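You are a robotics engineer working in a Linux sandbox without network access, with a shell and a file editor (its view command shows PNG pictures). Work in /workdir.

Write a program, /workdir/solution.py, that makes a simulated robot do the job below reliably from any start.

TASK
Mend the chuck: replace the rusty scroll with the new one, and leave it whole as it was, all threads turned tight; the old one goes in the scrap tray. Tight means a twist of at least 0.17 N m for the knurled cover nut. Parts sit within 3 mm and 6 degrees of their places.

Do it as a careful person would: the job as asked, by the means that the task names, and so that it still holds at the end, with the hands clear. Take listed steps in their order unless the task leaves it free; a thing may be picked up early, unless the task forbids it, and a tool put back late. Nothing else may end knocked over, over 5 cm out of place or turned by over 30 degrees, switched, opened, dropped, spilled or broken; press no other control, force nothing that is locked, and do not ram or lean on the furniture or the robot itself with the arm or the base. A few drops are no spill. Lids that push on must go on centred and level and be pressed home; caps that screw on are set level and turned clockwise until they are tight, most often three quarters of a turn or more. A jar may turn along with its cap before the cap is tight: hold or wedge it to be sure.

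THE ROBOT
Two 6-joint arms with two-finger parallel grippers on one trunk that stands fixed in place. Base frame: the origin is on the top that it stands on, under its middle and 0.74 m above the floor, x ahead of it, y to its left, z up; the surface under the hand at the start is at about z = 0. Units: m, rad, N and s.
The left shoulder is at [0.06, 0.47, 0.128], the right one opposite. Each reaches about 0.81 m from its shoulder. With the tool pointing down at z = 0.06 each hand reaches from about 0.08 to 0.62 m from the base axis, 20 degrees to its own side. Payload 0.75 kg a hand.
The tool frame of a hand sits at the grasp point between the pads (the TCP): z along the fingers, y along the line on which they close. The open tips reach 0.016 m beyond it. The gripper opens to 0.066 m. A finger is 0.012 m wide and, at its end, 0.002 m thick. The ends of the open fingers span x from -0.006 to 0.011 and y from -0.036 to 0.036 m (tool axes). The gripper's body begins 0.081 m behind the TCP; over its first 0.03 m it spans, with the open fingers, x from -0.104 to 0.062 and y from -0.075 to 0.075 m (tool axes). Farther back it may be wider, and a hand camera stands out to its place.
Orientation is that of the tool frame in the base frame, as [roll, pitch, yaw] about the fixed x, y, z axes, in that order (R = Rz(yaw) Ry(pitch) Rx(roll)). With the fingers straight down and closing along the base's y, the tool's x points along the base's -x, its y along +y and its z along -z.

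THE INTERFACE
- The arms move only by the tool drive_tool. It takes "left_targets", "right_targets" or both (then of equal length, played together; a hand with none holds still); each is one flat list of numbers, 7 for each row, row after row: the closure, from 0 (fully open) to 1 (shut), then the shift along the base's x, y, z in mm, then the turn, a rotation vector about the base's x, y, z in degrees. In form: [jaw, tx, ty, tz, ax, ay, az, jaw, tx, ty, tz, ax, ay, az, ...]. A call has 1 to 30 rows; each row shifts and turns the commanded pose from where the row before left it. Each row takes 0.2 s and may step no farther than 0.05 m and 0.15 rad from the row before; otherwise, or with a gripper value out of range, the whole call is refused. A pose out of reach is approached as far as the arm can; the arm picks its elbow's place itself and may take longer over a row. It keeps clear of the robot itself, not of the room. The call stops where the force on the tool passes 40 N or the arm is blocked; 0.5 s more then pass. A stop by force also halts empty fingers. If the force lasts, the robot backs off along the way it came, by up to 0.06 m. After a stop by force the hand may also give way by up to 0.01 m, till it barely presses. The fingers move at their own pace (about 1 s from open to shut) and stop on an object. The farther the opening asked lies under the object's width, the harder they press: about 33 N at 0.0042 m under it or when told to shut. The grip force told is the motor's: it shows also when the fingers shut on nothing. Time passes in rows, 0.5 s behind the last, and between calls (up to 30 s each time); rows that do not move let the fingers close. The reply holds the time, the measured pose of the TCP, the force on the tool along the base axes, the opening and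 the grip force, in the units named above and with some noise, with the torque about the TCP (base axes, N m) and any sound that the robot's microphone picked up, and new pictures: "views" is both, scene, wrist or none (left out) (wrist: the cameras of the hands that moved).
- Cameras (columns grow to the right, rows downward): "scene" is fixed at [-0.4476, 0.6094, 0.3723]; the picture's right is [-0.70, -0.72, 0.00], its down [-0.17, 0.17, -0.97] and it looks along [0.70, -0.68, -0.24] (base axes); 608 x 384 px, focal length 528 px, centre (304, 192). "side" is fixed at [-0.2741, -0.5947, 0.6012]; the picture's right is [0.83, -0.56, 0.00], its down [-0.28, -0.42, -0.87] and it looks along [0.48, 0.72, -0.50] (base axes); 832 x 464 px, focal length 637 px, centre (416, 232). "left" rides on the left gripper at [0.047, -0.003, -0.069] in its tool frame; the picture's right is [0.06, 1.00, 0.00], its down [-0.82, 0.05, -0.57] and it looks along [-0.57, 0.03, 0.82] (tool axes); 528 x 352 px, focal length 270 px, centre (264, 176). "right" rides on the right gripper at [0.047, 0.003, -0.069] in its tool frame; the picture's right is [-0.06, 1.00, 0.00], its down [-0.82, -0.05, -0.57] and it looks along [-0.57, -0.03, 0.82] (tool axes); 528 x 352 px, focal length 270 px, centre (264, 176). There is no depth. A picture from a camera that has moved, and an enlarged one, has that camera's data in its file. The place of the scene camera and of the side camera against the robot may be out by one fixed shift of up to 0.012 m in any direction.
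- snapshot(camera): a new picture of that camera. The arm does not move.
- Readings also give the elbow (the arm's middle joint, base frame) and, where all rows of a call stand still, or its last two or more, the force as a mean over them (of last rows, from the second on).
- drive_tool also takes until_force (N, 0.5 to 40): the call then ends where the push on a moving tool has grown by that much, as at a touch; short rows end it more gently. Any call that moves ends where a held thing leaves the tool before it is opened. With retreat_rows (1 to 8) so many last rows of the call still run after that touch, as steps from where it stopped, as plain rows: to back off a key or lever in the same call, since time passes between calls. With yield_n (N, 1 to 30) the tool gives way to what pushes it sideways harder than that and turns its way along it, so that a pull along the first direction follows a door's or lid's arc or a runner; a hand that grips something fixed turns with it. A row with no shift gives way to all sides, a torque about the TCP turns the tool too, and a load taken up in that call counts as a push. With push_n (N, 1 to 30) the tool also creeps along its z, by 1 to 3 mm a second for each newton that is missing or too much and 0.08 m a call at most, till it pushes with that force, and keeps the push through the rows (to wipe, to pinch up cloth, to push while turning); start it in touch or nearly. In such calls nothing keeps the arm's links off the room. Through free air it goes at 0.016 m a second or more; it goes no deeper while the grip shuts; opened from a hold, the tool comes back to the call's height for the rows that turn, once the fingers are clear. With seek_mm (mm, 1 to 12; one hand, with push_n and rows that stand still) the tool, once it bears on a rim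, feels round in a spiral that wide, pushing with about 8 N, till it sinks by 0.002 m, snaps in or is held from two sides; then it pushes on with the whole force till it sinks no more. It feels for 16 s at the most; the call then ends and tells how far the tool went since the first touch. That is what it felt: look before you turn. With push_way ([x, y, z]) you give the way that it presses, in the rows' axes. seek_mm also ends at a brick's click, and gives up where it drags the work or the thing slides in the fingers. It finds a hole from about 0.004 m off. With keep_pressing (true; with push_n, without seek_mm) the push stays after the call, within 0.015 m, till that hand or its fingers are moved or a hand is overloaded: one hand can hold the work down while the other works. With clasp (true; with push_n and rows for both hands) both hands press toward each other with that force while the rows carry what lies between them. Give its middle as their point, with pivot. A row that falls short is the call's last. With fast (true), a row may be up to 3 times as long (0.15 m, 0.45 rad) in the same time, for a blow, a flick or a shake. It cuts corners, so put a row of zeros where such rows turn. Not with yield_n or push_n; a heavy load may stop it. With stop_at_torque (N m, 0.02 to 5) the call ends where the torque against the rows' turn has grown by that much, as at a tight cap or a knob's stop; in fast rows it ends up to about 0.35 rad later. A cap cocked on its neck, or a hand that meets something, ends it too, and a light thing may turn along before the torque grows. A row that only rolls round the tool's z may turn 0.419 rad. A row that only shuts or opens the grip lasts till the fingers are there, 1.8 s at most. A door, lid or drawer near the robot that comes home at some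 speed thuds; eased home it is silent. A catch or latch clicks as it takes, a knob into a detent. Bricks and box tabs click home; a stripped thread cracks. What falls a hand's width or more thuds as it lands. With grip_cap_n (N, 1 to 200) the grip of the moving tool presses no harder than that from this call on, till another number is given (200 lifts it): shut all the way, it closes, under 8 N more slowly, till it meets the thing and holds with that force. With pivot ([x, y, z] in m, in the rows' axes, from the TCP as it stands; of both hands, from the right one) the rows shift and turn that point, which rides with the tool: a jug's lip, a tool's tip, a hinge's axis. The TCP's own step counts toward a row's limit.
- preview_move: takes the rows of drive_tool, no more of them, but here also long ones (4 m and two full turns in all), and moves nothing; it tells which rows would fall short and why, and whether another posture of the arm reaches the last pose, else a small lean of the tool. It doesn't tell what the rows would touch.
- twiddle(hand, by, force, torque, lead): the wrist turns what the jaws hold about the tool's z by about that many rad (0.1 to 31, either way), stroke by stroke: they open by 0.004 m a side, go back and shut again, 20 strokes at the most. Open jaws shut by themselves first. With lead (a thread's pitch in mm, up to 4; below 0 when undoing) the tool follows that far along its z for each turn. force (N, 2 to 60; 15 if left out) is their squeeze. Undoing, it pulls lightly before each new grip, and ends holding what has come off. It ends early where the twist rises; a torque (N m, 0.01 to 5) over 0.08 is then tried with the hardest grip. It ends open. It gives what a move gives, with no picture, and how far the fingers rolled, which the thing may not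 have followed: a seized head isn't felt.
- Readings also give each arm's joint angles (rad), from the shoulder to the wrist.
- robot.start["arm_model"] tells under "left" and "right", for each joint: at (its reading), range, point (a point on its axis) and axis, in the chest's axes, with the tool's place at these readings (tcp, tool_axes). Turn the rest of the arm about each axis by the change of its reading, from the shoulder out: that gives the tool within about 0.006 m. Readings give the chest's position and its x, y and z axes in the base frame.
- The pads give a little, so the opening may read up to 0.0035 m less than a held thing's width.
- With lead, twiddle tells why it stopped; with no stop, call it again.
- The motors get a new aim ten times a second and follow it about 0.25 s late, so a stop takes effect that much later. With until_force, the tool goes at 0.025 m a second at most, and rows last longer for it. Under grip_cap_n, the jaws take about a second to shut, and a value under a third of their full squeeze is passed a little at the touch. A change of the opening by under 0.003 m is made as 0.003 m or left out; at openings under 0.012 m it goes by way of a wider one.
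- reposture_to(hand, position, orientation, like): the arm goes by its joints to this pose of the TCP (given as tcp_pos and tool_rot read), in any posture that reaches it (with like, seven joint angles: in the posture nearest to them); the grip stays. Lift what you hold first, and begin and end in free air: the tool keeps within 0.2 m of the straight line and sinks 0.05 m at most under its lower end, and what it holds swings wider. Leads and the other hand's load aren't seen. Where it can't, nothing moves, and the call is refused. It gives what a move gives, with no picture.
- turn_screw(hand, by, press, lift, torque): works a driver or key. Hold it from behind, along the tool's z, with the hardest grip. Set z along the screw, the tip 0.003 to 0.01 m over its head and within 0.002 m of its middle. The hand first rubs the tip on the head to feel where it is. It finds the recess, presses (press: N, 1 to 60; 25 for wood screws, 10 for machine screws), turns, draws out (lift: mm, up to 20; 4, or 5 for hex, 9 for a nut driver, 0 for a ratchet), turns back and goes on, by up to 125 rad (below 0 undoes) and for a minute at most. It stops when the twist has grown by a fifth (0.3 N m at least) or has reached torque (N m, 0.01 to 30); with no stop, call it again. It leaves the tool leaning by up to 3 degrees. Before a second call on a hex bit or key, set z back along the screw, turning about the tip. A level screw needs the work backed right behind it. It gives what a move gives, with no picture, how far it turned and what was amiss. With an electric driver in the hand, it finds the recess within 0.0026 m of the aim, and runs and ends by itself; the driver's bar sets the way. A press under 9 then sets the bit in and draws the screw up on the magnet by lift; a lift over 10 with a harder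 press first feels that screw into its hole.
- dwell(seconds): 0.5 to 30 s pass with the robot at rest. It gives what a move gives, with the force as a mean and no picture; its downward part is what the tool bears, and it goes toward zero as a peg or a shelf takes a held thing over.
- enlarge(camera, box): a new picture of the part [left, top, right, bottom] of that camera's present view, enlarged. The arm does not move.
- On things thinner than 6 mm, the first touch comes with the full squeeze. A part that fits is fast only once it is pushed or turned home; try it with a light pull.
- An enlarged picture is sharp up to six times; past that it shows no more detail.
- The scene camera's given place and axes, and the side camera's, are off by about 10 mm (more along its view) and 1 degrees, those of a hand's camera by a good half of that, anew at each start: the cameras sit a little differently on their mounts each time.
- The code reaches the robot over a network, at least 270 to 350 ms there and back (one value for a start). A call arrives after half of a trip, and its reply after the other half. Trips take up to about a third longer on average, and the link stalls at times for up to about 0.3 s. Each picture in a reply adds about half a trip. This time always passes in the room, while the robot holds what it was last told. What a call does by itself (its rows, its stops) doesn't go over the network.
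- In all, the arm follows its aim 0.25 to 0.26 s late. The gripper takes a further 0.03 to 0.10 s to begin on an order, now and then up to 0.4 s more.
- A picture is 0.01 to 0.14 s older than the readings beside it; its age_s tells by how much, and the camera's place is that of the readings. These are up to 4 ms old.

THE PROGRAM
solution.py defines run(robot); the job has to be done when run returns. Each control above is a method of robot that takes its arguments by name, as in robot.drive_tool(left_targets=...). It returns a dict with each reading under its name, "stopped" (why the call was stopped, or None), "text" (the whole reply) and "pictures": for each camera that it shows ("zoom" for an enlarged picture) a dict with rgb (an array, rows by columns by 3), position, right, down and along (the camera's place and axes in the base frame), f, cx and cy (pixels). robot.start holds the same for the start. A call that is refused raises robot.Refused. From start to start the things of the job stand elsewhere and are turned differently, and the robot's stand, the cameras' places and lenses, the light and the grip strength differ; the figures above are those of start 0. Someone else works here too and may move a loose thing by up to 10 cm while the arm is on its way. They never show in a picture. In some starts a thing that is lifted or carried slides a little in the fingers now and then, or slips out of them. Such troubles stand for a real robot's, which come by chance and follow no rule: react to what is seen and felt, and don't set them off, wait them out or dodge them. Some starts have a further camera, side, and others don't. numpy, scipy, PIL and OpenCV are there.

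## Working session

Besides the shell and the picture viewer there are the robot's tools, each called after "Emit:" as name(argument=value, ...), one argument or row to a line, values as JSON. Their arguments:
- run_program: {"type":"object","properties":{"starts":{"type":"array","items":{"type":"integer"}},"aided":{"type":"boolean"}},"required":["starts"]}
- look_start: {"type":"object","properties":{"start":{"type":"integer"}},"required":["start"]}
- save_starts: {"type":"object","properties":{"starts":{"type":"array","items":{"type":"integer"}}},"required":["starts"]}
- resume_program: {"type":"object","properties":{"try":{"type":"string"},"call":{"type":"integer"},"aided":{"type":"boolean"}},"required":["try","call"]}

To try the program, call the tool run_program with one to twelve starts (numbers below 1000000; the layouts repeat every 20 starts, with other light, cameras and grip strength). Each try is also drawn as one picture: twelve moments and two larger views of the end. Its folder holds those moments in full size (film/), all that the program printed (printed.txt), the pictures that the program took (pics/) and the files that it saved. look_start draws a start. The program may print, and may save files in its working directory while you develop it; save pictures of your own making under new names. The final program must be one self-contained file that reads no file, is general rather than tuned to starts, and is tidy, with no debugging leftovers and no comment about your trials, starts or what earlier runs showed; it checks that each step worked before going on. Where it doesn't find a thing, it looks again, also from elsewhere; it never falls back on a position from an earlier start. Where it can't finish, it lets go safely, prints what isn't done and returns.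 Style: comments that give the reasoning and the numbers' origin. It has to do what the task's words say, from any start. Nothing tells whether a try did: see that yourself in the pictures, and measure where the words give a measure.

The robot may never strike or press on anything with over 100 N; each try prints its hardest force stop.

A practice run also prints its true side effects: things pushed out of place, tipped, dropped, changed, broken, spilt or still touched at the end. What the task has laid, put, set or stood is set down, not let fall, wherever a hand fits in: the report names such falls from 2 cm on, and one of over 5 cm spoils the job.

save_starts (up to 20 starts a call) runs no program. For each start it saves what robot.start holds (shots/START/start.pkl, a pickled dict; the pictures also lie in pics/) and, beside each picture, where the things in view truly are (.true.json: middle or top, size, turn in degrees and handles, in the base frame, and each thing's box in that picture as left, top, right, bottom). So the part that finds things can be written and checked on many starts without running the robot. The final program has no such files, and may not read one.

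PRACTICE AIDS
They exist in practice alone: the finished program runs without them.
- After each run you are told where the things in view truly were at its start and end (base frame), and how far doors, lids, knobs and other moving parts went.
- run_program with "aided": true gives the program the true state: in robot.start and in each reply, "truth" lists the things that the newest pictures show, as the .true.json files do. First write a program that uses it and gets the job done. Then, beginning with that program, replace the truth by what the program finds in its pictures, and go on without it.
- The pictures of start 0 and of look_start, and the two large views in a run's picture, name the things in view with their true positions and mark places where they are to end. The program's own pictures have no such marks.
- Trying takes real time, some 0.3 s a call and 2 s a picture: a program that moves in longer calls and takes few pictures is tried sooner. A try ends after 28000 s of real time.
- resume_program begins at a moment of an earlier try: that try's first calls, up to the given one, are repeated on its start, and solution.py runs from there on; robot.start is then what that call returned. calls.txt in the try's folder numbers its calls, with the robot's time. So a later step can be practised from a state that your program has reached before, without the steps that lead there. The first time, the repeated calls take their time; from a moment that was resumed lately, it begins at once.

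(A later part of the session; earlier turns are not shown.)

View /workdir/w/m_scene0.png

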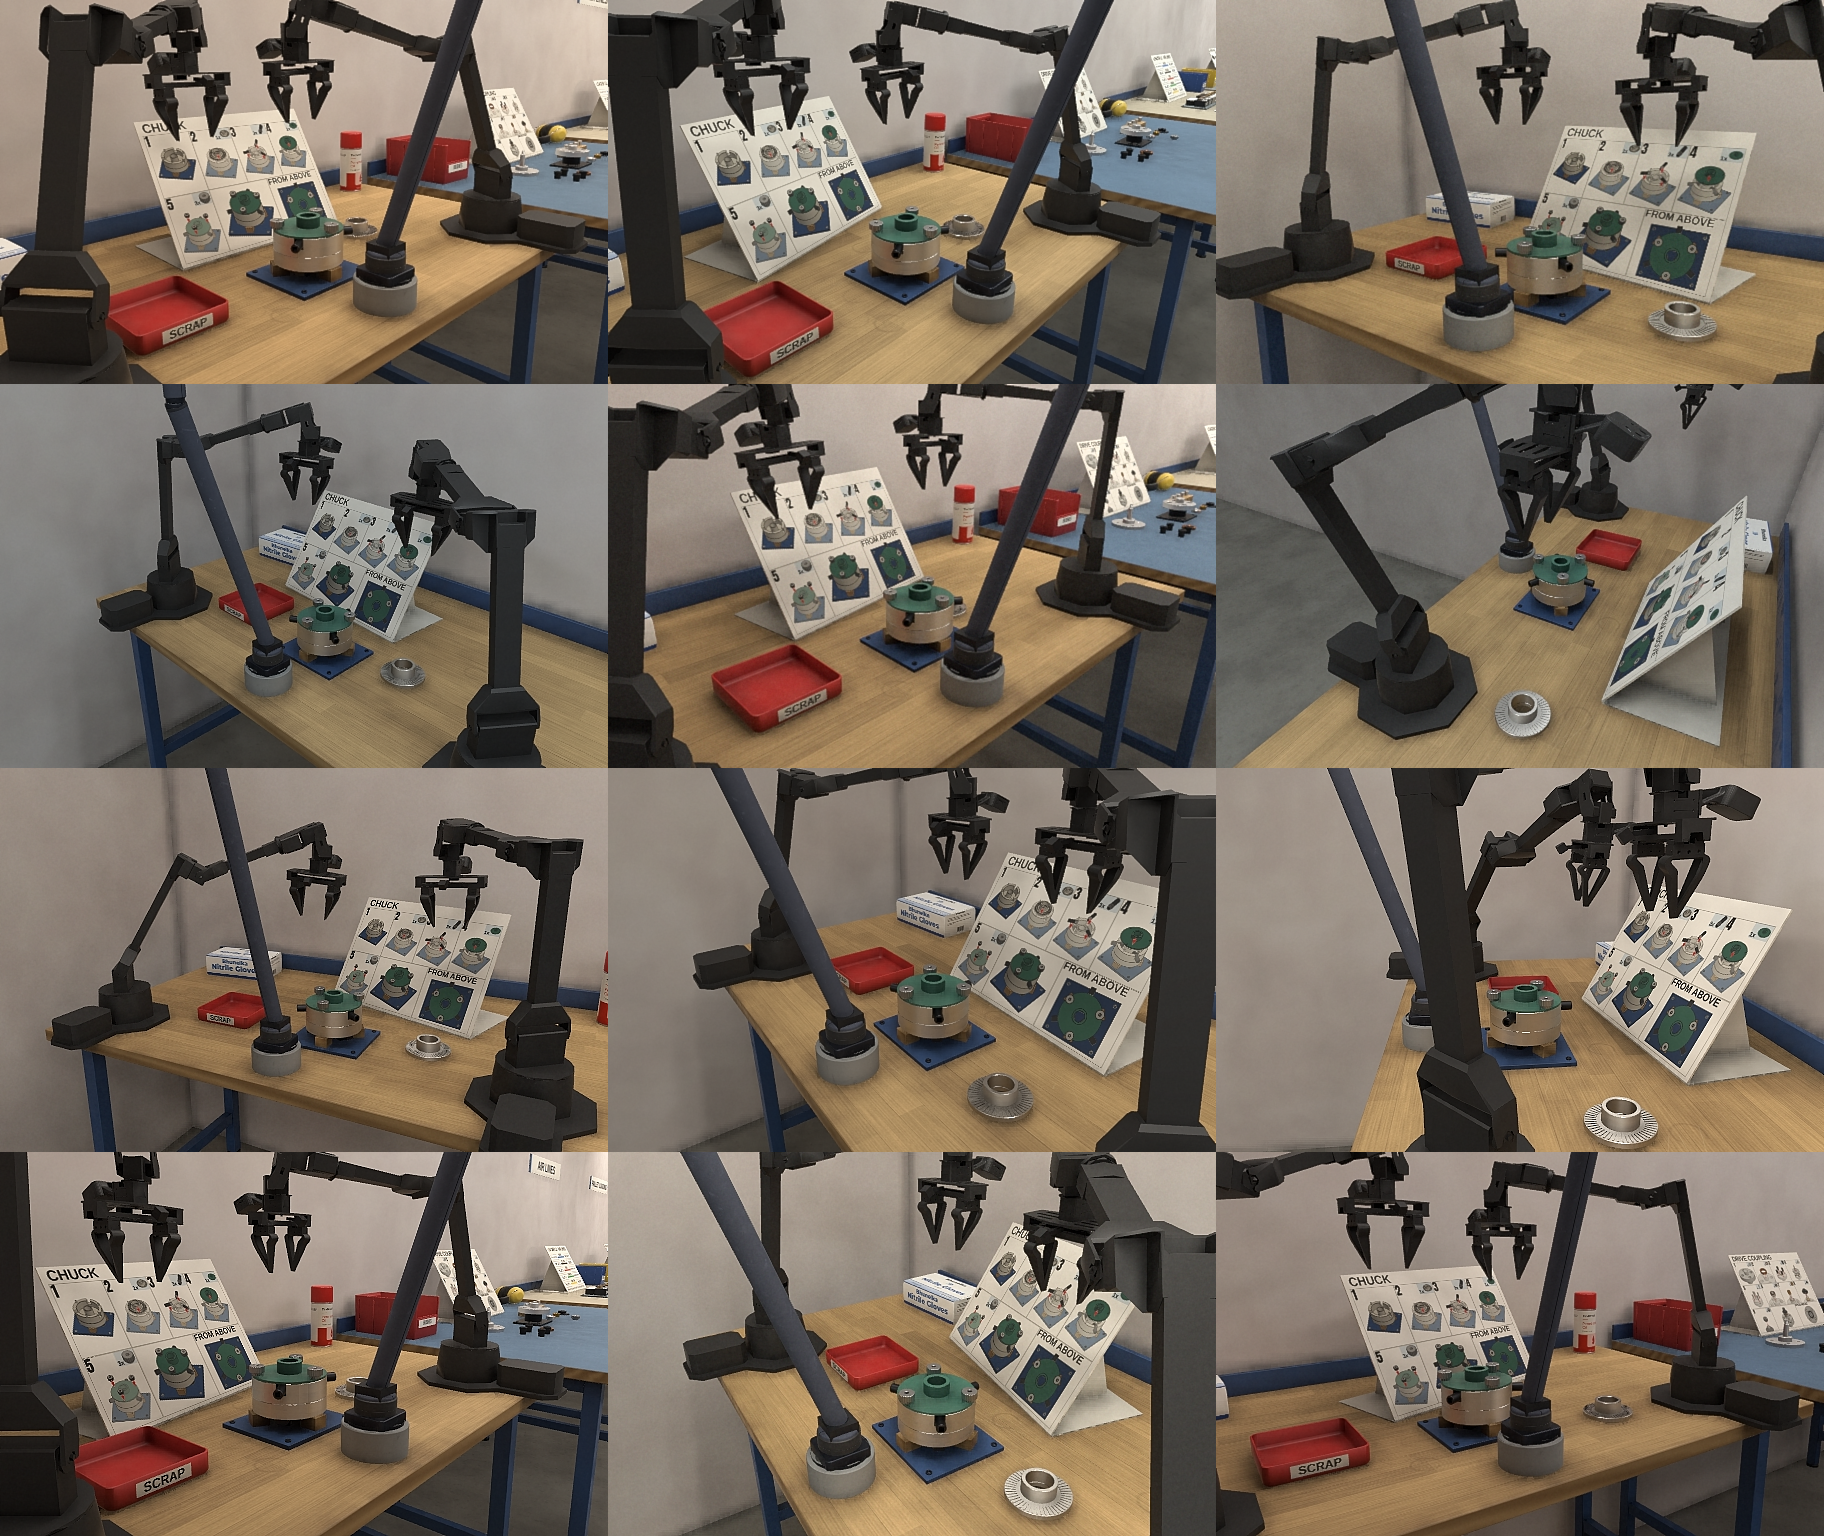

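View /workdir/w/m_scene1.png

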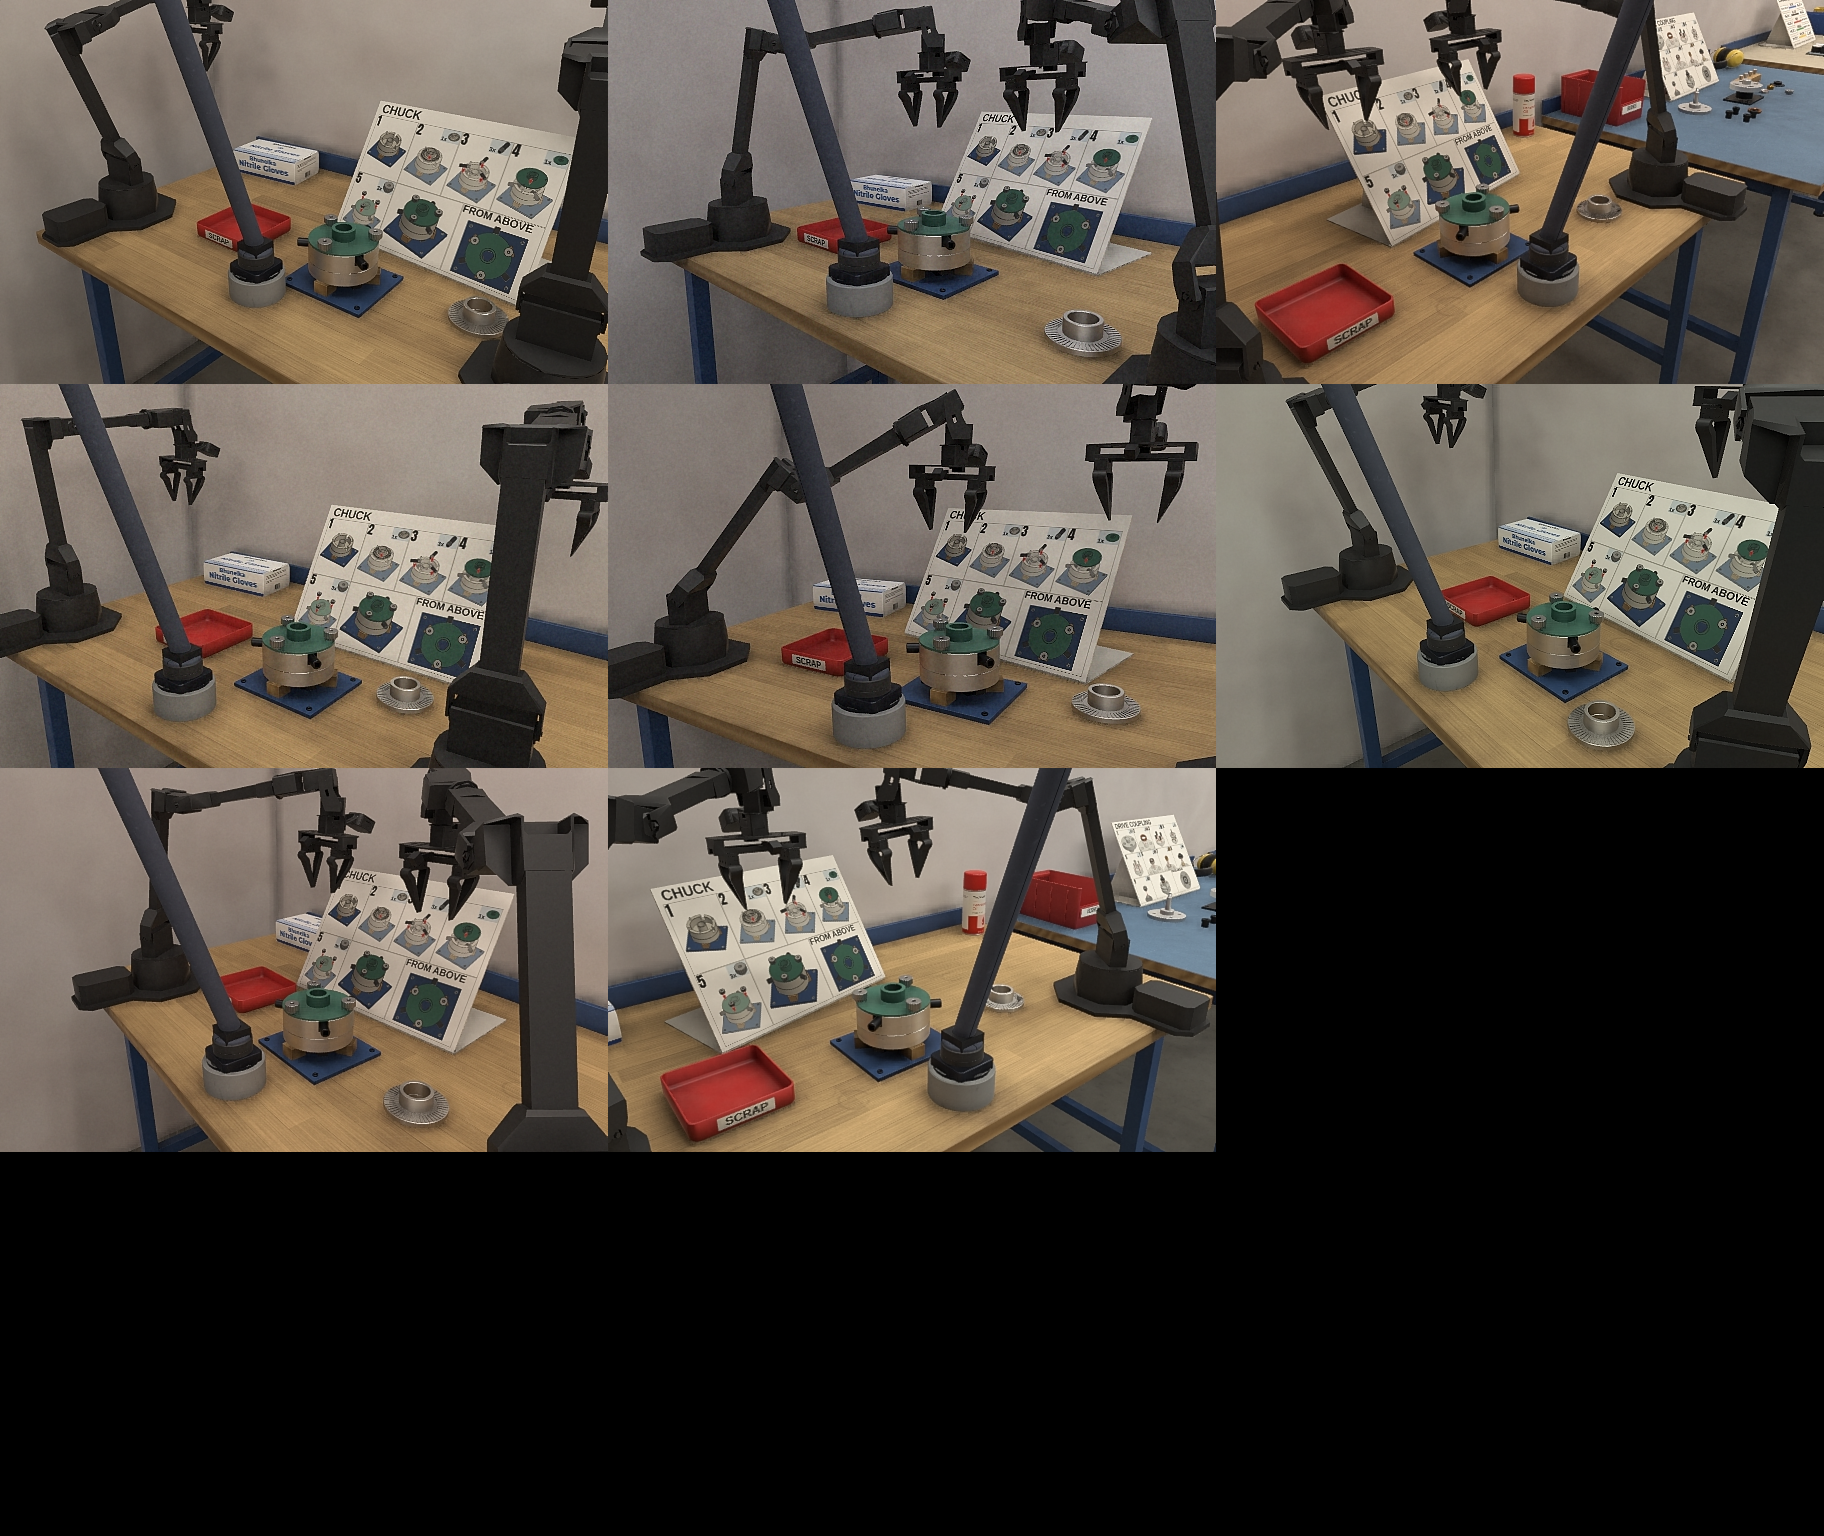

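```bash
cd /workdir; cat > solution.py <<'E'
import numpy as np, cv2
def run(robot):
    print(robot.start.get('truth'))
    r=robot.enlarge(camera='scene',box=[320,100,540,230]); print(r['text']); print(r.keys()); print({k:v for k,v in r['pictures']['zoom'].items() if k!='rgb'}, r['pictures']['zoom']['rgb'].shape)
    r=robot.enlarge(camera='scene',box=[310,180,530,310])
    r=robot.enlarge(camera='scene',box=[250,200,410,340])
    r=robot.enlarge(camera='side',box=[300,150,550,350])
    r=robot.enlarge(camera='right',box=[100,50,300,200])
    print(r['text'])
    r=robot.drive_tool(right_targets=[0,0,0,0,0,0,0]*2)
    print(r['text']); print(r.keys())
E
```

```text
(no output)
```

Emit:
run_program(
  starts=[16],
  aided=true,
)

```text
start 16: the program ran to its end; ended at 4 s after 6 calls; force stops 0; side effects: none; picture: runs/002_start16/film.png
truly, at the start (base frame, m): new scroll middle [0.223, -0.261, 0.016], turned -87.0 degrees; green back cover middle [0.17, -0.05, 0.1], turned -90.0 degrees; bevel pinion middle [0.226, -0.05, 0.077], turned 89.0 degrees; bevel pinion middle [0.142, -0.001, 0.077], turned -150.0 degrees; bevel pinion middle [0.142, -0.099, 0.077], turned 151.0 degrees; knurled cover nut middle [0.198, -0.098, 0.1], turned -90.0 degrees; knurled cover nut middle [0.198, -0.002, 0.1], turned -90.0 degrees; knurled cover nut middle [0.115, -0.05, 0.1], turned -90.0 degrees; scrap top [0.2, 0.23, 0.004], turned -90.0 degrees; leaflet middle [0.439, -0.027, 0.133], turned -102.0 degrees; scrap tray middle [0.2, 0.23, 0.016], turned -90.0 degrees; lid middle [0.55, -0.61, 0.153], turned -90.0 degrees
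truly, at the end (base frame, m): new scroll middle [0.223, -0.261, 0.016], turned -87.0 degrees; green back cover middle [0.17, -0.05, 0.1], turned -90.0 degrees; bevel pinion middle [0.226, -0.05, 0.077], turned 89.0 degrees; bevel pinion middle [0.142, -0.001, 0.077], turned -150.0 degrees; bevel pinion middle [0.142, -0.099, 0.077], turned 151.0 degrees; knurled cover nut middle [0.198, -0.098, 0.1], turned -90.0 degrees; knurled cover nut middle [0.198, -0.002, 0.1], turned -90.0 degrees; knurled cover nut middle [0.115, -0.05, 0.1], turned -90.0 degrees; scrap top [0.2, 0.23, 0.004], turned -90.0 degrees; leaflet middle [0.439, -0.027, 0.133], turned -102.0 degrees; scrap tray middle [0.2, 0.23, 0.016], turned -90.0 degrees; lid middle [0.55, -0.61, 0.153], turned -90.0 degrees
 'size': [0.024, 0.024, 0.016], 'yaw': -90.0, 'tilt': 0, 'foot_top_z': [0.092, 0.108]}, {'name': 'knurled cover nut', 'centre': [0.115, -0.05, 0.1], 'size': [0.024, 0.024, 0.016], 'yaw': -90.0, 'tilt': 0, 'foot_top_z': [0.092, 0.108]}, {'name': 'scrap', 'top': [0.2, 0.23, 0.004], 'size': [0.144, 0.144], 'yaw': -90.0}, {'name': 'leaflet', 'centre': [0.439, -0.027, 0.133], 'size': [0.42, 0.193, 0.265], 'yaw': -102.0, 'tilt': 0, 'foot_top_z': [0.0, 0.265]}, {'name': 'scrap tray', 'centre': [0.2, 0.23, 0.016], 'size': [0.15, 0.15, 0.032], 'yaw': -90.0, 'tilt': 0, 'foot_top_z': [0.0, 0.032]}, {'name': 'lid', 'centre': [0.55, -0.61, 0.153], 'size': [0.066, 0.066, 0.046], 'yaw': -90.0, 'tilt': 0, 'foot_top_z': [0.13, 0.176]}]
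2.76 times; it has an f, cx and cy of its own
dict_keys(['stopped', 'text', '2.76 times; it has an f, cx and cy of its own', 'truth', 'pictures'])
{'position': array([-0.522 , -0.4108,  0.3479]), 'right': array([ 0.5299, -0.8481,  0.    ]), 'down': array([-0.1645, -0.1028, -0.981 ]), 'along': array([ 0.832 ,  0.5198, -0.194 ]), 'f': 1457.9, 'cx': -44.2, 'cy': 266.6, 'age_s': 0.087} (384, 608, 3)
2.35 times; it has an f, cx and cy of its own
t: 3.4
left_tcp_pos: [0.2873, 0.0261, 0.2576]
left_tool_rot: [3.121, -0.011, 3.134]
left_ft_force: [2.7, -4.0, 1.9]
left_mean force: [2.26, -4.39, 2.11]
left_torque: [-0.01, 0.05, -0.03]
left_gripper_width: 0.066
left_gripper_force: 0.1
left_joint angles: [1.098, 0.677, 0.0, 0.436, 0.0, 2.053, 1.089]
left_elbow: [0.1669, 0.261, 0.3251]
right_tcp_pos: [0.3211, -0.2683, 0.2819]
right_tool_rot: [-3.13, -0.014, -3.138]
right_ft_force: [-0.7, -1.0, -1.0]
right_mean force: [-1.2, -1.09, -1.39]
right_torque: [0.12, -0.07, 0.04]
right_gripper_width: 0.066
right_gripper_force: 0.1
right_joint angles: [0.66, -0.072, 0.0, 1.475, -0.002, 1.758, 0.654]
right_elbow: [0.0901, -0.4469, 0.432]
right joints allow a turn about the tool's z of: [2.269, -3.665]
chest position: [-0.0, -0.0, 0.128]
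chest axes: [[1.0, 0.0, 0.0], [0.0, 1.0, 0.0], [0.0, 0.0, 1.0]]
dict_keys(['stopped', 'text', 't', 'left_tcp_pos', 'left_tool_rot', 'left_ft_force', 'left_mean force', 'left_torque', 'left_gripper_width', 'left_gripper_force', 'left_joint angles', 'left_elbow', 'right_tcp_pos', 'right_tool_rot', 'right_ft_force', 'right_mean force', 'right_torque', 'right_gripper_width', 'right_gripper_force', 'right_joint angles', 'right_elbow', "right joints allow a turn about the tool's z of", 'chest position', 'chest axes', 'truth', 'pictures'])
```

```bash
cd /workdir; ls -R runs/002_start16; cat runs/002_start16/calls.txt; cat > w/mont.py <<'E'
import sys,cv2,numpy as np
def mont(files,out,nc=2,scale=1.0,label=True):
    ims=[cv2.imread(f) if isinstance(f,str) else f for f in files]
    if scale!=1: ims=[cv2.resize(i,None,fx=scale,fy=scale,interpolation=cv2.INTER_AREA if scale<1 else cv2.INTER_CUBIC) for i in ims]
    h=max(i.shape[0] for i in ims); w=max(i.shape[1] for i in ims)
    nr=(len(ims)+nc-1)//nc
    M=np.zeros((nr*h,nc*w,3),np.uint8)
    for k,i in enumerate(ims):
        i=i.copy()
        if label and isinstance(files[k],str): cv2.putText(i,files[k].split('/')[-1][:-4],(3,12),0,0.45,(0,255,255),1)
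        M[k//nc*h:k//nc*h+i.shape[0],k%nc*w:k%nc*w+i.shape[1]]=i
    cv2.imwrite(out,M)
if __name__=='__main__':
    mont(sys.argv[4:],sys.argv[1],int(sys.argv[2]),float(sys.argv[3]))
E
python3 w/mont.py w/a.png 2 1 $(ls runs/002_start16/pics/*zoom*.png | head -4)
```

```text
runs/002_start16:
calls.txt
film
film.png
pics
printed.txt
solution.py

runs/002_start16/film:
00_0s.png
01_0s.png
02_0s.png
03_0s.png
04_0s.png
05_0s.png
06_4s.png
07_4s.png
08_4s.png
09_4s.png
10_4s.png
11_4s.png

runs/002_start16/pics:
000_left.json
000_left.png
000_right.json
000_right.png
000_scene.json
000_scene.png
000_side.json
000_side.png
001_zoom.json
001_zoom.png
002_zoom.json
002_zoom.png
003_zoom.json
003_zoom.png
004_zoom.json
004_zoom.png
005_zoom.json
005_zoom.png
1 0.2 s enlarge
2 0.7 s enlarge
3 1.1 s enlarge
4 1.6 s enlarge
5 2.0 s enlarge
6 3.4 s drive_tool
```

View /workdir/w/a.png

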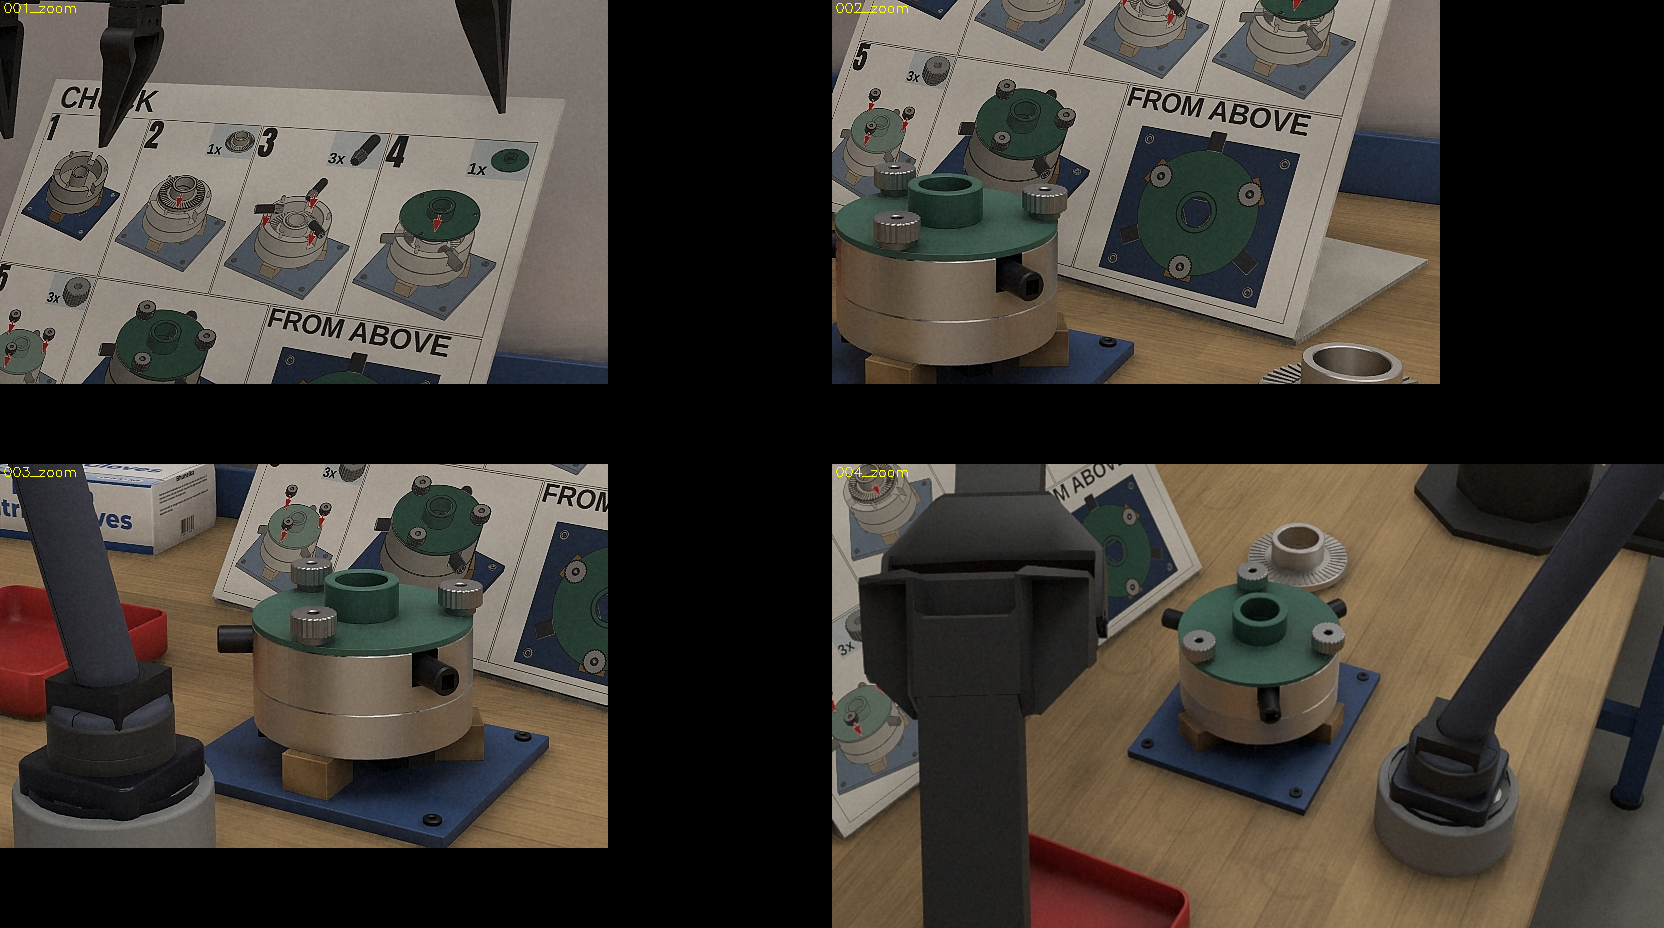

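```bash
cd /workdir; cat > w/lib0.py <<'E'
import numpy as np, cv2, pickle, math
from scipy.spatial.transform import Rotation as Rot
np.set_printoptions(precision=4,suppress=True,linewidth=200)
def Rv(v): return Rot.from_rotvec(v).as_matrix()
def logR(R): return Rot.from_matrix(R).as_rotvec()
def Rz(a): return Rv([0,0,a])
DOWN=np.diag([-1.,1,-1])
def down(yaw_deg): return Rz(math.radians(yaw_deg))@DOWN
LOG=[]
class Bot:
    def __init__(s,robot):
        s.r=robot; s.last=dict(robot.start); s.jaw={'left':0,'right':0}; s.n=0
    def call(s,name,**kw):
        r=getattr(s.r,name)(**kw); s.n+=1
        s.last.update({k:v for k,v in r.items()})
        LOG.append((name,kw,{k:(v if k!='pictures' else {c:{a:b for a,b in p.items() if a!='rgb'} for c,p in v.items()}) for k,v in r.items()}, {k:v for k,v in s.last.items() if k.startswith(('left_','right_'))}))
        return r
    def pose(s,h):
        return np.array(s.last[h+'_tcp_pos']),Rot.from_euler('xyz',s.last[h+'_tool_rot']).as_matrix()
    def shift(s,h,d,w=(0,0,0),jaw=None,step=0.03,hold=0,**kw):
        if jaw is not None: s.jaw[h]=jaw
        d=np.array(d,float); w=np.array(w,float)
        n=max(1,int(math.ceil(max(np.linalg.norm(d)/step,np.linalg.norm(w)/0.13))))
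        row=[s.jaw[h]]+list(d/n*1000)+list(np.degrees(w)/n)
        rows=[row]*n+[[s.jaw[h],0,0,0,0,0,0]]*hold
        for i in range(0,len(rows),30):
            r=s.call('drive_tool',**{h+'_targets':[float(x) for q in rows[i:i+30] for x in q]},**kw)
        return r
    def goto(s,h,p,R,**kw):
        p0,R0=s.pose(h)
        return s.shift(h,np.array(p)-p0,logR(R@R0.T),**kw)
    def show(s,h,tag=''):
        p,R=s.pose(h); l=s.last
        print(s.n,tag,'t',l['t'],'p',p*1000,'rot',np.degrees(logR(R@DOWN.T)).round(1),'F',l[h+'_ft_force'],'T',l[h+'_torque'],'w',l[h+'_gripper_width'],l[h+'_gripper_force'],'stop',l['stopped'])
    def save(s): pickle.dump(LOG,open('log.pkl','wb'))
E
cat > w/e1.py <<'E'
def run(robot):
    b=Bot(robot)
    for box in ([300,185,410,275],[210,190,320,320]):
        b.call('enlarge',camera='right',box=box)
    b.call('enlarge',camera='left',box=[150,190,290,310])
    b.goto('left',[0.25,0.33,0.28],DOWN); b.show('left')
    h='right'
    b.goto(h,[0.2,0,0.22],DOWN); b.show(h)
    b.goto(h,[0.2,0,0.22],DOWN); b.show(h)
    b.call('snapshot',camera=h)
    b.goto(h,[0.19,0,0.16],DOWN); b.show(h)
    b.goto(h,[0.19,0,0.16],DOWN); b.show(h)
    b.call('snapshot',camera=h)
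    b.call('enlarge',camera=h,box=[132,0,396,176])
    b.call('snapshot',camera='scene')
    for ax in range(3):
        for sg in (1,-1,-1,1):
            for k in range(4):
                d=np.zeros(3); d[ax]=sg*0.001
                b.shift(h,d); b.show(h,f'{ax} {sg}')
    for j in (0.3,0.6,0.8,1.0):
        b.shift(h,[0,0,0],jaw=j,hold=1,views='wrist'); b.show(h)
    b.call('enlarge',camera=h,box=[198,110,330,198])
    b.save()
E
cat w/lib0.py w/e1.py > solution.py
```

```text
(no output)
```

Emit:
run_program(
  starts=[0],
)

```text
start 0: the program ran to its end; ended at 68 s after 65 calls; force stops 0; side effects: none; picture: runs/003_start0/film.png
truly, at the start (base frame, m): new scroll middle [0.262, -0.243, 0.016], turned 164.0 degrees; green back cover middle [0.17, 0.0, 0.1], turned -90.0 degrees; bevel pinion middle [0.226, 0.0, 0.077], turned 89.0 degrees; bevel pinion middle [0.142, 0.049, 0.077], turned -150.0 degrees; bevel pinion middle [0.142, -0.049, 0.077], turned 151.0 degrees; knurled cover nut middle [0.198, -0.048, 0.1], turned -90.0 degrees; knurled cover nut middle [0.198, 0.048, 0.1], turned -90.0 degrees; knurled cover nut middle [0.114, 0.0, 0.1], turned -90.0 degrees; scrap top [0.2, 0.28, 0.004], turned -90.0 degrees; leaflet middle [0.44, -0.061, 0.133], turned -91.0 degrees; scrap tray middle [0.2, 0.28, 0.016], turned -90.0 degrees
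truly, at the end (base frame, m): new scroll middle [0.262, -0.243, 0.016], turned 164.0 degrees; green back cover middle [0.17, 0.0, 0.1], turned -90.0 degrees; bevel pinion middle [0.226, 0.0, 0.077], turned 89.0 degrees; bevel pinion middle [0.142, 0.049, 0.077], turned -150.0 degrees; bevel pinion middle [0.142, -0.049, 0.077], turned 151.0 degrees; knurled cover nut middle [0.198, -0.048, 0.1], turned -90.0 degrees; knurled cover nut middle [0.198, 0.048, 0.1], turned -90.0 degrees; knurled cover nut middle [0.114, 0.0, 0.1], turned -90.0 degrees; scrap top [0.2, 0.28, 0.004], turned -90.0 degrees; leaflet middle [0.44, -0.061, 0.133], turned -91.0 degrees; scrap tray middle [0.2, 0.28, 0.016], turned -90.0 degrees; box of nitrile gloves middle [0.53, 0.48, 0.033], turned -85.0 degrees
 [-1.4, -5.6, -3.8] T [0.13, -0.02, 0.0] w 0.0659 0.1 stop None
45 2 1 t 45.2 p [187.2  -1.5 163.5] rot [ 0.6  0.3 -0.3] F [-0.9, -5.2, -3.4] T [0.08, -0.03, -0.03] w 0.0659 0.1 stop None
46 2 1 t 46.2 p [187.3  -1.5 164.5] rot [ 0.6  0.3 -0.3] F [-1.4, -5.1, -3.9] T [0.09, -0.07, 0.0] w 0.0659 0.1 stop None
47 2 1 t 47.2 p [187.3  -1.2 165.9] rot [ 0.6  0.3 -0.3] F [-1.4, -5.7, -2.8] T [0.1, -0.06, -0.06] w 0.0659 0.0 stop None
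48 2 1 t 48.2 p [187.3  -1.1 167.2] rot [ 0.7  0.3 -0.3] F [-2.2, -5.2, -2.0] T [0.11, -0.03, -0.03] w 0.0659 0.0 stop None
49 2 -1 t 49.3 p [187.4  -1.  167.4] rot [ 0.7  0.2 -0.3] F [-1.6, -6.3, -2.1] T [0.03, -0.02, -0.02] w 0.0659 0.1 stop None
50 2 -1 t 50.3 p [187.4  -0.8 167.5] rot [ 0.7  0.2 -0.3] F [-0.8, -3.5, -0.5] T [-0.11, 0.03, -0.02] w 0.0659 0.1 stop None
51 2 -1 t 51.3 p [187.7  -0.3 167.5] rot [ 0.9  0.2 -0.3] F [-1.2, -2.5, 0.7] T [-0.1, -0.01, -0.01] w 0.0659 0.2 stop None
52 2 -1 t 52.4 p [188.    0.1 167.6] rot [ 1.1  0.1 -0.3] F [0.4, 2.5, 1.3] T [-0.1, 0.03, 0.01] w 0.0659 0.0 stop None
53 2 -1 t 53.4 p [188.1   0.7 166.3] rot [ 1.2  0.1 -0.3] F [0.5, 4.5, 2.1] T [-0.1, 0.01, -0.01] w 0.0659 0.1 stop None
54 2 -1 t 54.4 p [188.2   0.9 166. ] rot [ 1.3  0.1 -0.3] F [1.3, 4.1, 3.2] T [-0.06, -0.02, -0.01] w 0.0659 0.1 stop None
55 2 -1 t 55.4 p [188.2   1.2 165. ] rot [ 1.4  0.1 -0.3] F [0.6, 3.3, 1.8] T [-0.09, 0.02, -0.05] w 0.0659 0.0 stop None
56 2 -1 t 56.4 p [187.9   0.9 163.3] rot [ 1.3  0.1 -0.3] F [1.7, 6.0, 2.5] T [-0.12, 0.01, 0.03] w 0.0659 0.1 stop None
57 2 1 t 57.5 p [187.9   0.9 163.1] rot [ 1.2  0.1 -0.3] F [-1.1, 2.1, 1.1] T [0.01, 0.01, -0.03] w 0.0659 0.1 stop None
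58 2 1 t 58.5 p [187.8   0.6 163.1] rot [ 1.2  0.1 -0.3] F [0.5, -0.8, -0.5] T [0.09, -0.03, -0.03] w 0.0659 0.1 stop None
59 2 1 t 59.5 p [188.    0.  163.3] rot [ 1.   0.2 -0.3] F [0.4, -1.0, -1.4] T [0.1, 0.01, -0.02] w 0.0659 0.1 stop None
60 2 1 t 60.6 p [187.5  -1.1 164.3] rot [ 0.8  0.2 -0.3] F [-1.0, -3.3, -2.1] T [0.01, 0.01, -0.04] w 0.0659 0.1 stop None
61  t 62.1 p [187.9  -1.1 166.2] rot [ 0.7  0.1 -0.1] F [-2.7, -7.6, -2.9] T [0.13, 0.02, -0.06] w 0.046 0.1 stop None
62  t 63.7 p [187.7  -0.1 166.5] rot [ 1.   0.2 -0.1] F [1.2, 3.3, 1.5] T [-0.15, -0.04, -0.02] w 0.0261 0.0 stop None
63  t 65.3 p [188.1  -0.2 166.4] rot [ 0.9  0.1 -0.1] F [-1.3, -2.7, -0.5] T [0.07, 0.03, 0.08] w 0.0129 0.0 stop None
64  t 66.8 p [188.7  -0.4 166.4] rot [ 0.9 -0.1 -0.1] F [-0.7, -2.4, -0.9] T [0.05, 0.02, 0.04] w 0.0 26.2 stop None
```

```bash
cd /workdir; R=runs/003_start0; head -38 $R/printed.txt | cut -c1-120; ls $R $R/pics | tr '\n' ' '; python3 w/mont.py w/a.png 3 1 $(ls $R/pics/*.png | tail -n +5)
```

```text
4  t 3.9 p [251.3 328.2 285.4] rot [-0.4 -0.5 -0.1] F [3.1, -3.3, 3.7] T [-0.07, -0.08, 0.07] w 0.0659 0.1 stop None
5  t 5.7 p [198.7  -4.2 220.3] rot [-0.4 -0.2  0.2] F [-2.5, -10.2, -5.1] T [-0.11, 0.06, 0.07] w 0.0659 0.0 stop None
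6  t 6.7 p [199.7  -0.1 219.5] rot [-0.  -0.2 -0. ] F [-3.5, -10.5, -3.4] T [0.01, -0.02, 0.03] w 0.0659 0.0 stop None
8  t 8.6 p [192.6   1.1 152.6] rot [-0.8  0.  -0.2] F [4.4, 11.3, 1.2] T [-0.07, -0.06, 0.06] w 0.0659 0.1 stop None
9  t 9.7 p [190.4   0.9 159.5] rot [ 0.4  0.3 -0.2] F [4.0, 11.6, 1.6] T [-0.1, -0.02, 0.07] w 0.0659 0.0 stop None
13 0 1 t 12.1 p [190.2   0.7 159.6] rot [ 0.4  0.3 -0.2] F [3.8, 9.9, 0.7] T [-0.08, 0.03, 0.0] w 0.0659 0.0 stop None
14 0 1 t 13.2 p [190.2   0.7 159.7] rot [ 0.4  0.3 -0.2] F [2.9, 8.3, 0.8] T [-0.02, -0.03, -0.04] w 0.0659 0.0 stop Non
15 0 1 t 14.2 p [190.2   0.7 159.8] rot [ 0.4  0.3 -0.2] F [0.6, 4.5, -0.8] T [0.04, -0.04, -0.09] w 0.0659 0.1 stop Non
16 0 1 t 15.2 p [190.3   0.3 159.9] rot [ 0.3  0.3 -0.2] F [-1.1, -0.9, -2.8] T [0.12, -0.04, -0.08] w 0.0659 0.0 stop N
17 0 -1 t 16.2 p [190.4   0.3 160.1] rot [ 0.4  0.3 -0.2] F [0.6, 2.1, -1.8] T [0.04, -0.04, -0.01] w 0.0659 0.1 stop No
18 0 -1 t 17.3 p [190.4   0.3 160.3] rot [ 0.4  0.3 -0.2] F [0.9, 3.9, -0.2] T [0.03, -0.05, -0.02] w 0.0659 0.1 stop No
19 0 -1 t 18.3 p [190.4   0.4 160.4] rot [ 0.4  0.3 -0.2] F [1.5, 4.2, -0.2] T [-0.02, -0.01, 0.03] w 0.0659 0.0 stop No
20 0 -1 t 19.3 p [190.4   0.5 160.5] rot [ 0.4  0.3 -0.2] F [2.8, 9.5, 0.8] T [-0.11, 0.03, 0.05] w 0.0659 0.0 stop None
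21 0 -1 t 20.4 p [189.5   0.7 160.7] rot [ 0.5  0.3 -0.2] F [3.6, 9.5, 2.4] T [-0.11, 0.03, 0.06] w 0.0659 0.0 stop None
22 0 -1 t 21.4 p [188.7   0.8 160.8] rot [ 0.5  0.3 -0.2] F [3.0, 8.4, 1.1] T [-0.08, -0.01, 0.1] w 0.0659 0.1 stop None
23 0 -1 t 22.4 p [187.7   0.8 160.9] rot [ 0.5  0.3 -0.2] F [2.8, 8.8, 1.5] T [-0.1, 0.01, 0.07] w 0.0659 0.1 stop None
24 0 -1 t 23.4 p [186.2   0.8 159.9] rot [ 0.4  0.3 -0.2] F [3.7, 10.5, 1.4] T [-0.1, 0.03, 0.13] w 0.0659 0.0 stop None
25 0 1 t 24.5 p [186.1   0.8 160. ] rot [ 0.4  0.3 -0.2] F [2.2, 6.8, 0.4] T [0.0, -0.04, 0.06] w 0.0659 0.1 stop None
26 0 1 t 25.5 p [186.    0.8 160.1] rot [ 0.4  0.3 -0.2] F [1.3, 3.8, -1.0] T [0.06, -0.02, 0.0] w 0.0659 0.0 stop None
27 0 1 t 26.5 p [186.    0.8 160.3] rot [ 0.4  0.3 -0.2] F [2.3, 6.1, 0.4] T [0.0, 0.02, -0.03] w 0.0659 0.1 stop None
28 0 1 t 27.5 p [186.3   0.7 160.4] rot [ 0.4  0.3 -0.2] F [0.7, 3.0, -1.2] T [0.05, -0.06, -0.07] w 0.0659 0.1 stop Non
29 1 1 t 28.6 p [186.2   0.3 160.9] rot [ 0.3  0.3 -0.2] F [-1.3, -2.8, -3.1] T [0.06, -0.03, -0.06] w 0.0659 0.1 stop N
30 1 1 t 29.6 p [186.4   0.9 162.4] rot [ 0.5  0.3 -0.2] F [-1.4, -4.7, -3.3] T [0.07, -0.06, -0.09] w 0.0659 0.1 stop N
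31 1 1 t 30.6 p [186.6   1.7 163.8] rot [ 0.7  0.2 -0.2] F [-2.4, -6.4, -2.8] T [0.09, -0.04, -0.04] w 0.0659 0.0 stop N
32 1 1 t 31.6 p [187.2   3.4 168. ] rot [ 1.2  0.1 -0.2] F [-3.4, -9.6, -3.3] T [0.06, -0.02, 0.0] w 0.0659 0.0 stop Non
33 1 -1 t 32.8 p [187.3   3.5 168.1] rot [ 1.2  0.1 -0.2] F [-1.8, -6.0, -1.8] T [-0.04, -0.03, -0.07] w 0.0659 0.0 stop
34 1 -1 t 33.8 p [187.1   3.4 167.3] rot [ 1.2  0.1 -0.2] F [1.1, 5.1, 2.7] T [-0.1, 0.04, -0.06] w 0.0659 0.0 stop None
35 1 -1 t 34.8 p [187.1   3.3 167.1] rot [ 1.2  0.1 -0.2] F [1.5, 5.1, 1.8] T [-0.1, 0.01, -0.01] w 0.0659 0.1 stop None
36 1 -1 t 35.9 p [186.8   2.1 163.8] rot [ 0.8  0.2 -0.2] F [1.4, 7.5, 2.6] T [-0.07, 0.0, -0.07] w 0.0659 0.1 stop None
37 1 -1 t 36.9 p [186.9   1.4 162.6] rot [ 0.7  0.2 -0.2] F [1.7, 8.5, 1.0] T [-0.1, 0.02, -0.07] w 0.0659 0.1 stop None
38 1 -1 t 37.9 p [187.5   0.3 160.6] rot [ 0.4  0.3 -0.3] F [1.6, 11.1, 2.1] T [-0.13, 0.0, -0.06] w 0.0659 0.1 stop Non
39 1 -1 t 38.9 p [187.2  -0.8 160.5] rot [ 0.4  0.3 -0.3] F [2.7, 10.5, 0.4] T [-0.09, 0.02, -0.07] w 0.0659 0.0 stop No
40 1 -1 t 39.9 p [186.9  -2.  160.1] rot [ 0.4  0.3 -0.3] F [1.7, 11.4, 1.7] T [-0.1, 0.01, -0.04] w 0.0659 0.1 stop Non
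41 1 1 t 41.0 p [186.9  -2.1 160.2] rot [ 0.4  0.3 -0.3] F [1.0, 4.8, -0.7] T [0.0, -0.01, -0.05] w 0.0659 0.1 stop None
42 1 1 t 42.1 p [187.   -2.4 160.8] rot [ 0.3  0.3 -0.3] F [-2.0, -3.5, -2.8] T [0.1, -0.07, -0.05] w 0.0659 0.0 stop No
43 1 1 t 43.1 p [187.1  -1.8 161.7] rot [ 0.5  0.3 -0.3] F [-1.7, -4.7, -2.9] T [0.11, -0.03, -0.09] w 0.0659 0.2 stop N
44 1 1 t 44.2 p [187.1  -1.6 162.1] rot [ 0.5  0.3 -0.3] F [-1.4, -5.6, -3.8] T [0.13, -0.02, 0.0] w 0.0659 0.1 stop Non
45 2 1 t 45.2 p [187.2  -1.5 163.5] rot [ 0.6  0.3 -0.3] F [-0.9, -5.2, -3.4] T [0.08, -0.03, -0.03] w 0.0659 0.1 stop N
runs/003_start0: calls.txt film film.png log.pkl pics printed.txt solution.py  runs/003_start0/pics: 000_left.json 000_left.png 000_right.json 000_right.png 000_scene.json 000_scene.png 000_side.json 000_side.png 001_zoom.json 001_zoom.png 002_zoom.json 002_zoom.png 003_zoom.json 003_zoom.png 008_right.json 008_right.png 011_right.json 011_right.png 012_zoom.json 012_zoom.png 013_scene.json 013_scene.png 071_right.json 071_right.png 072_right.json 072_right.png 074_right.json 074_right.png 075_right.json 075_right.png 076_zoom.json 076_zoom.png 
```

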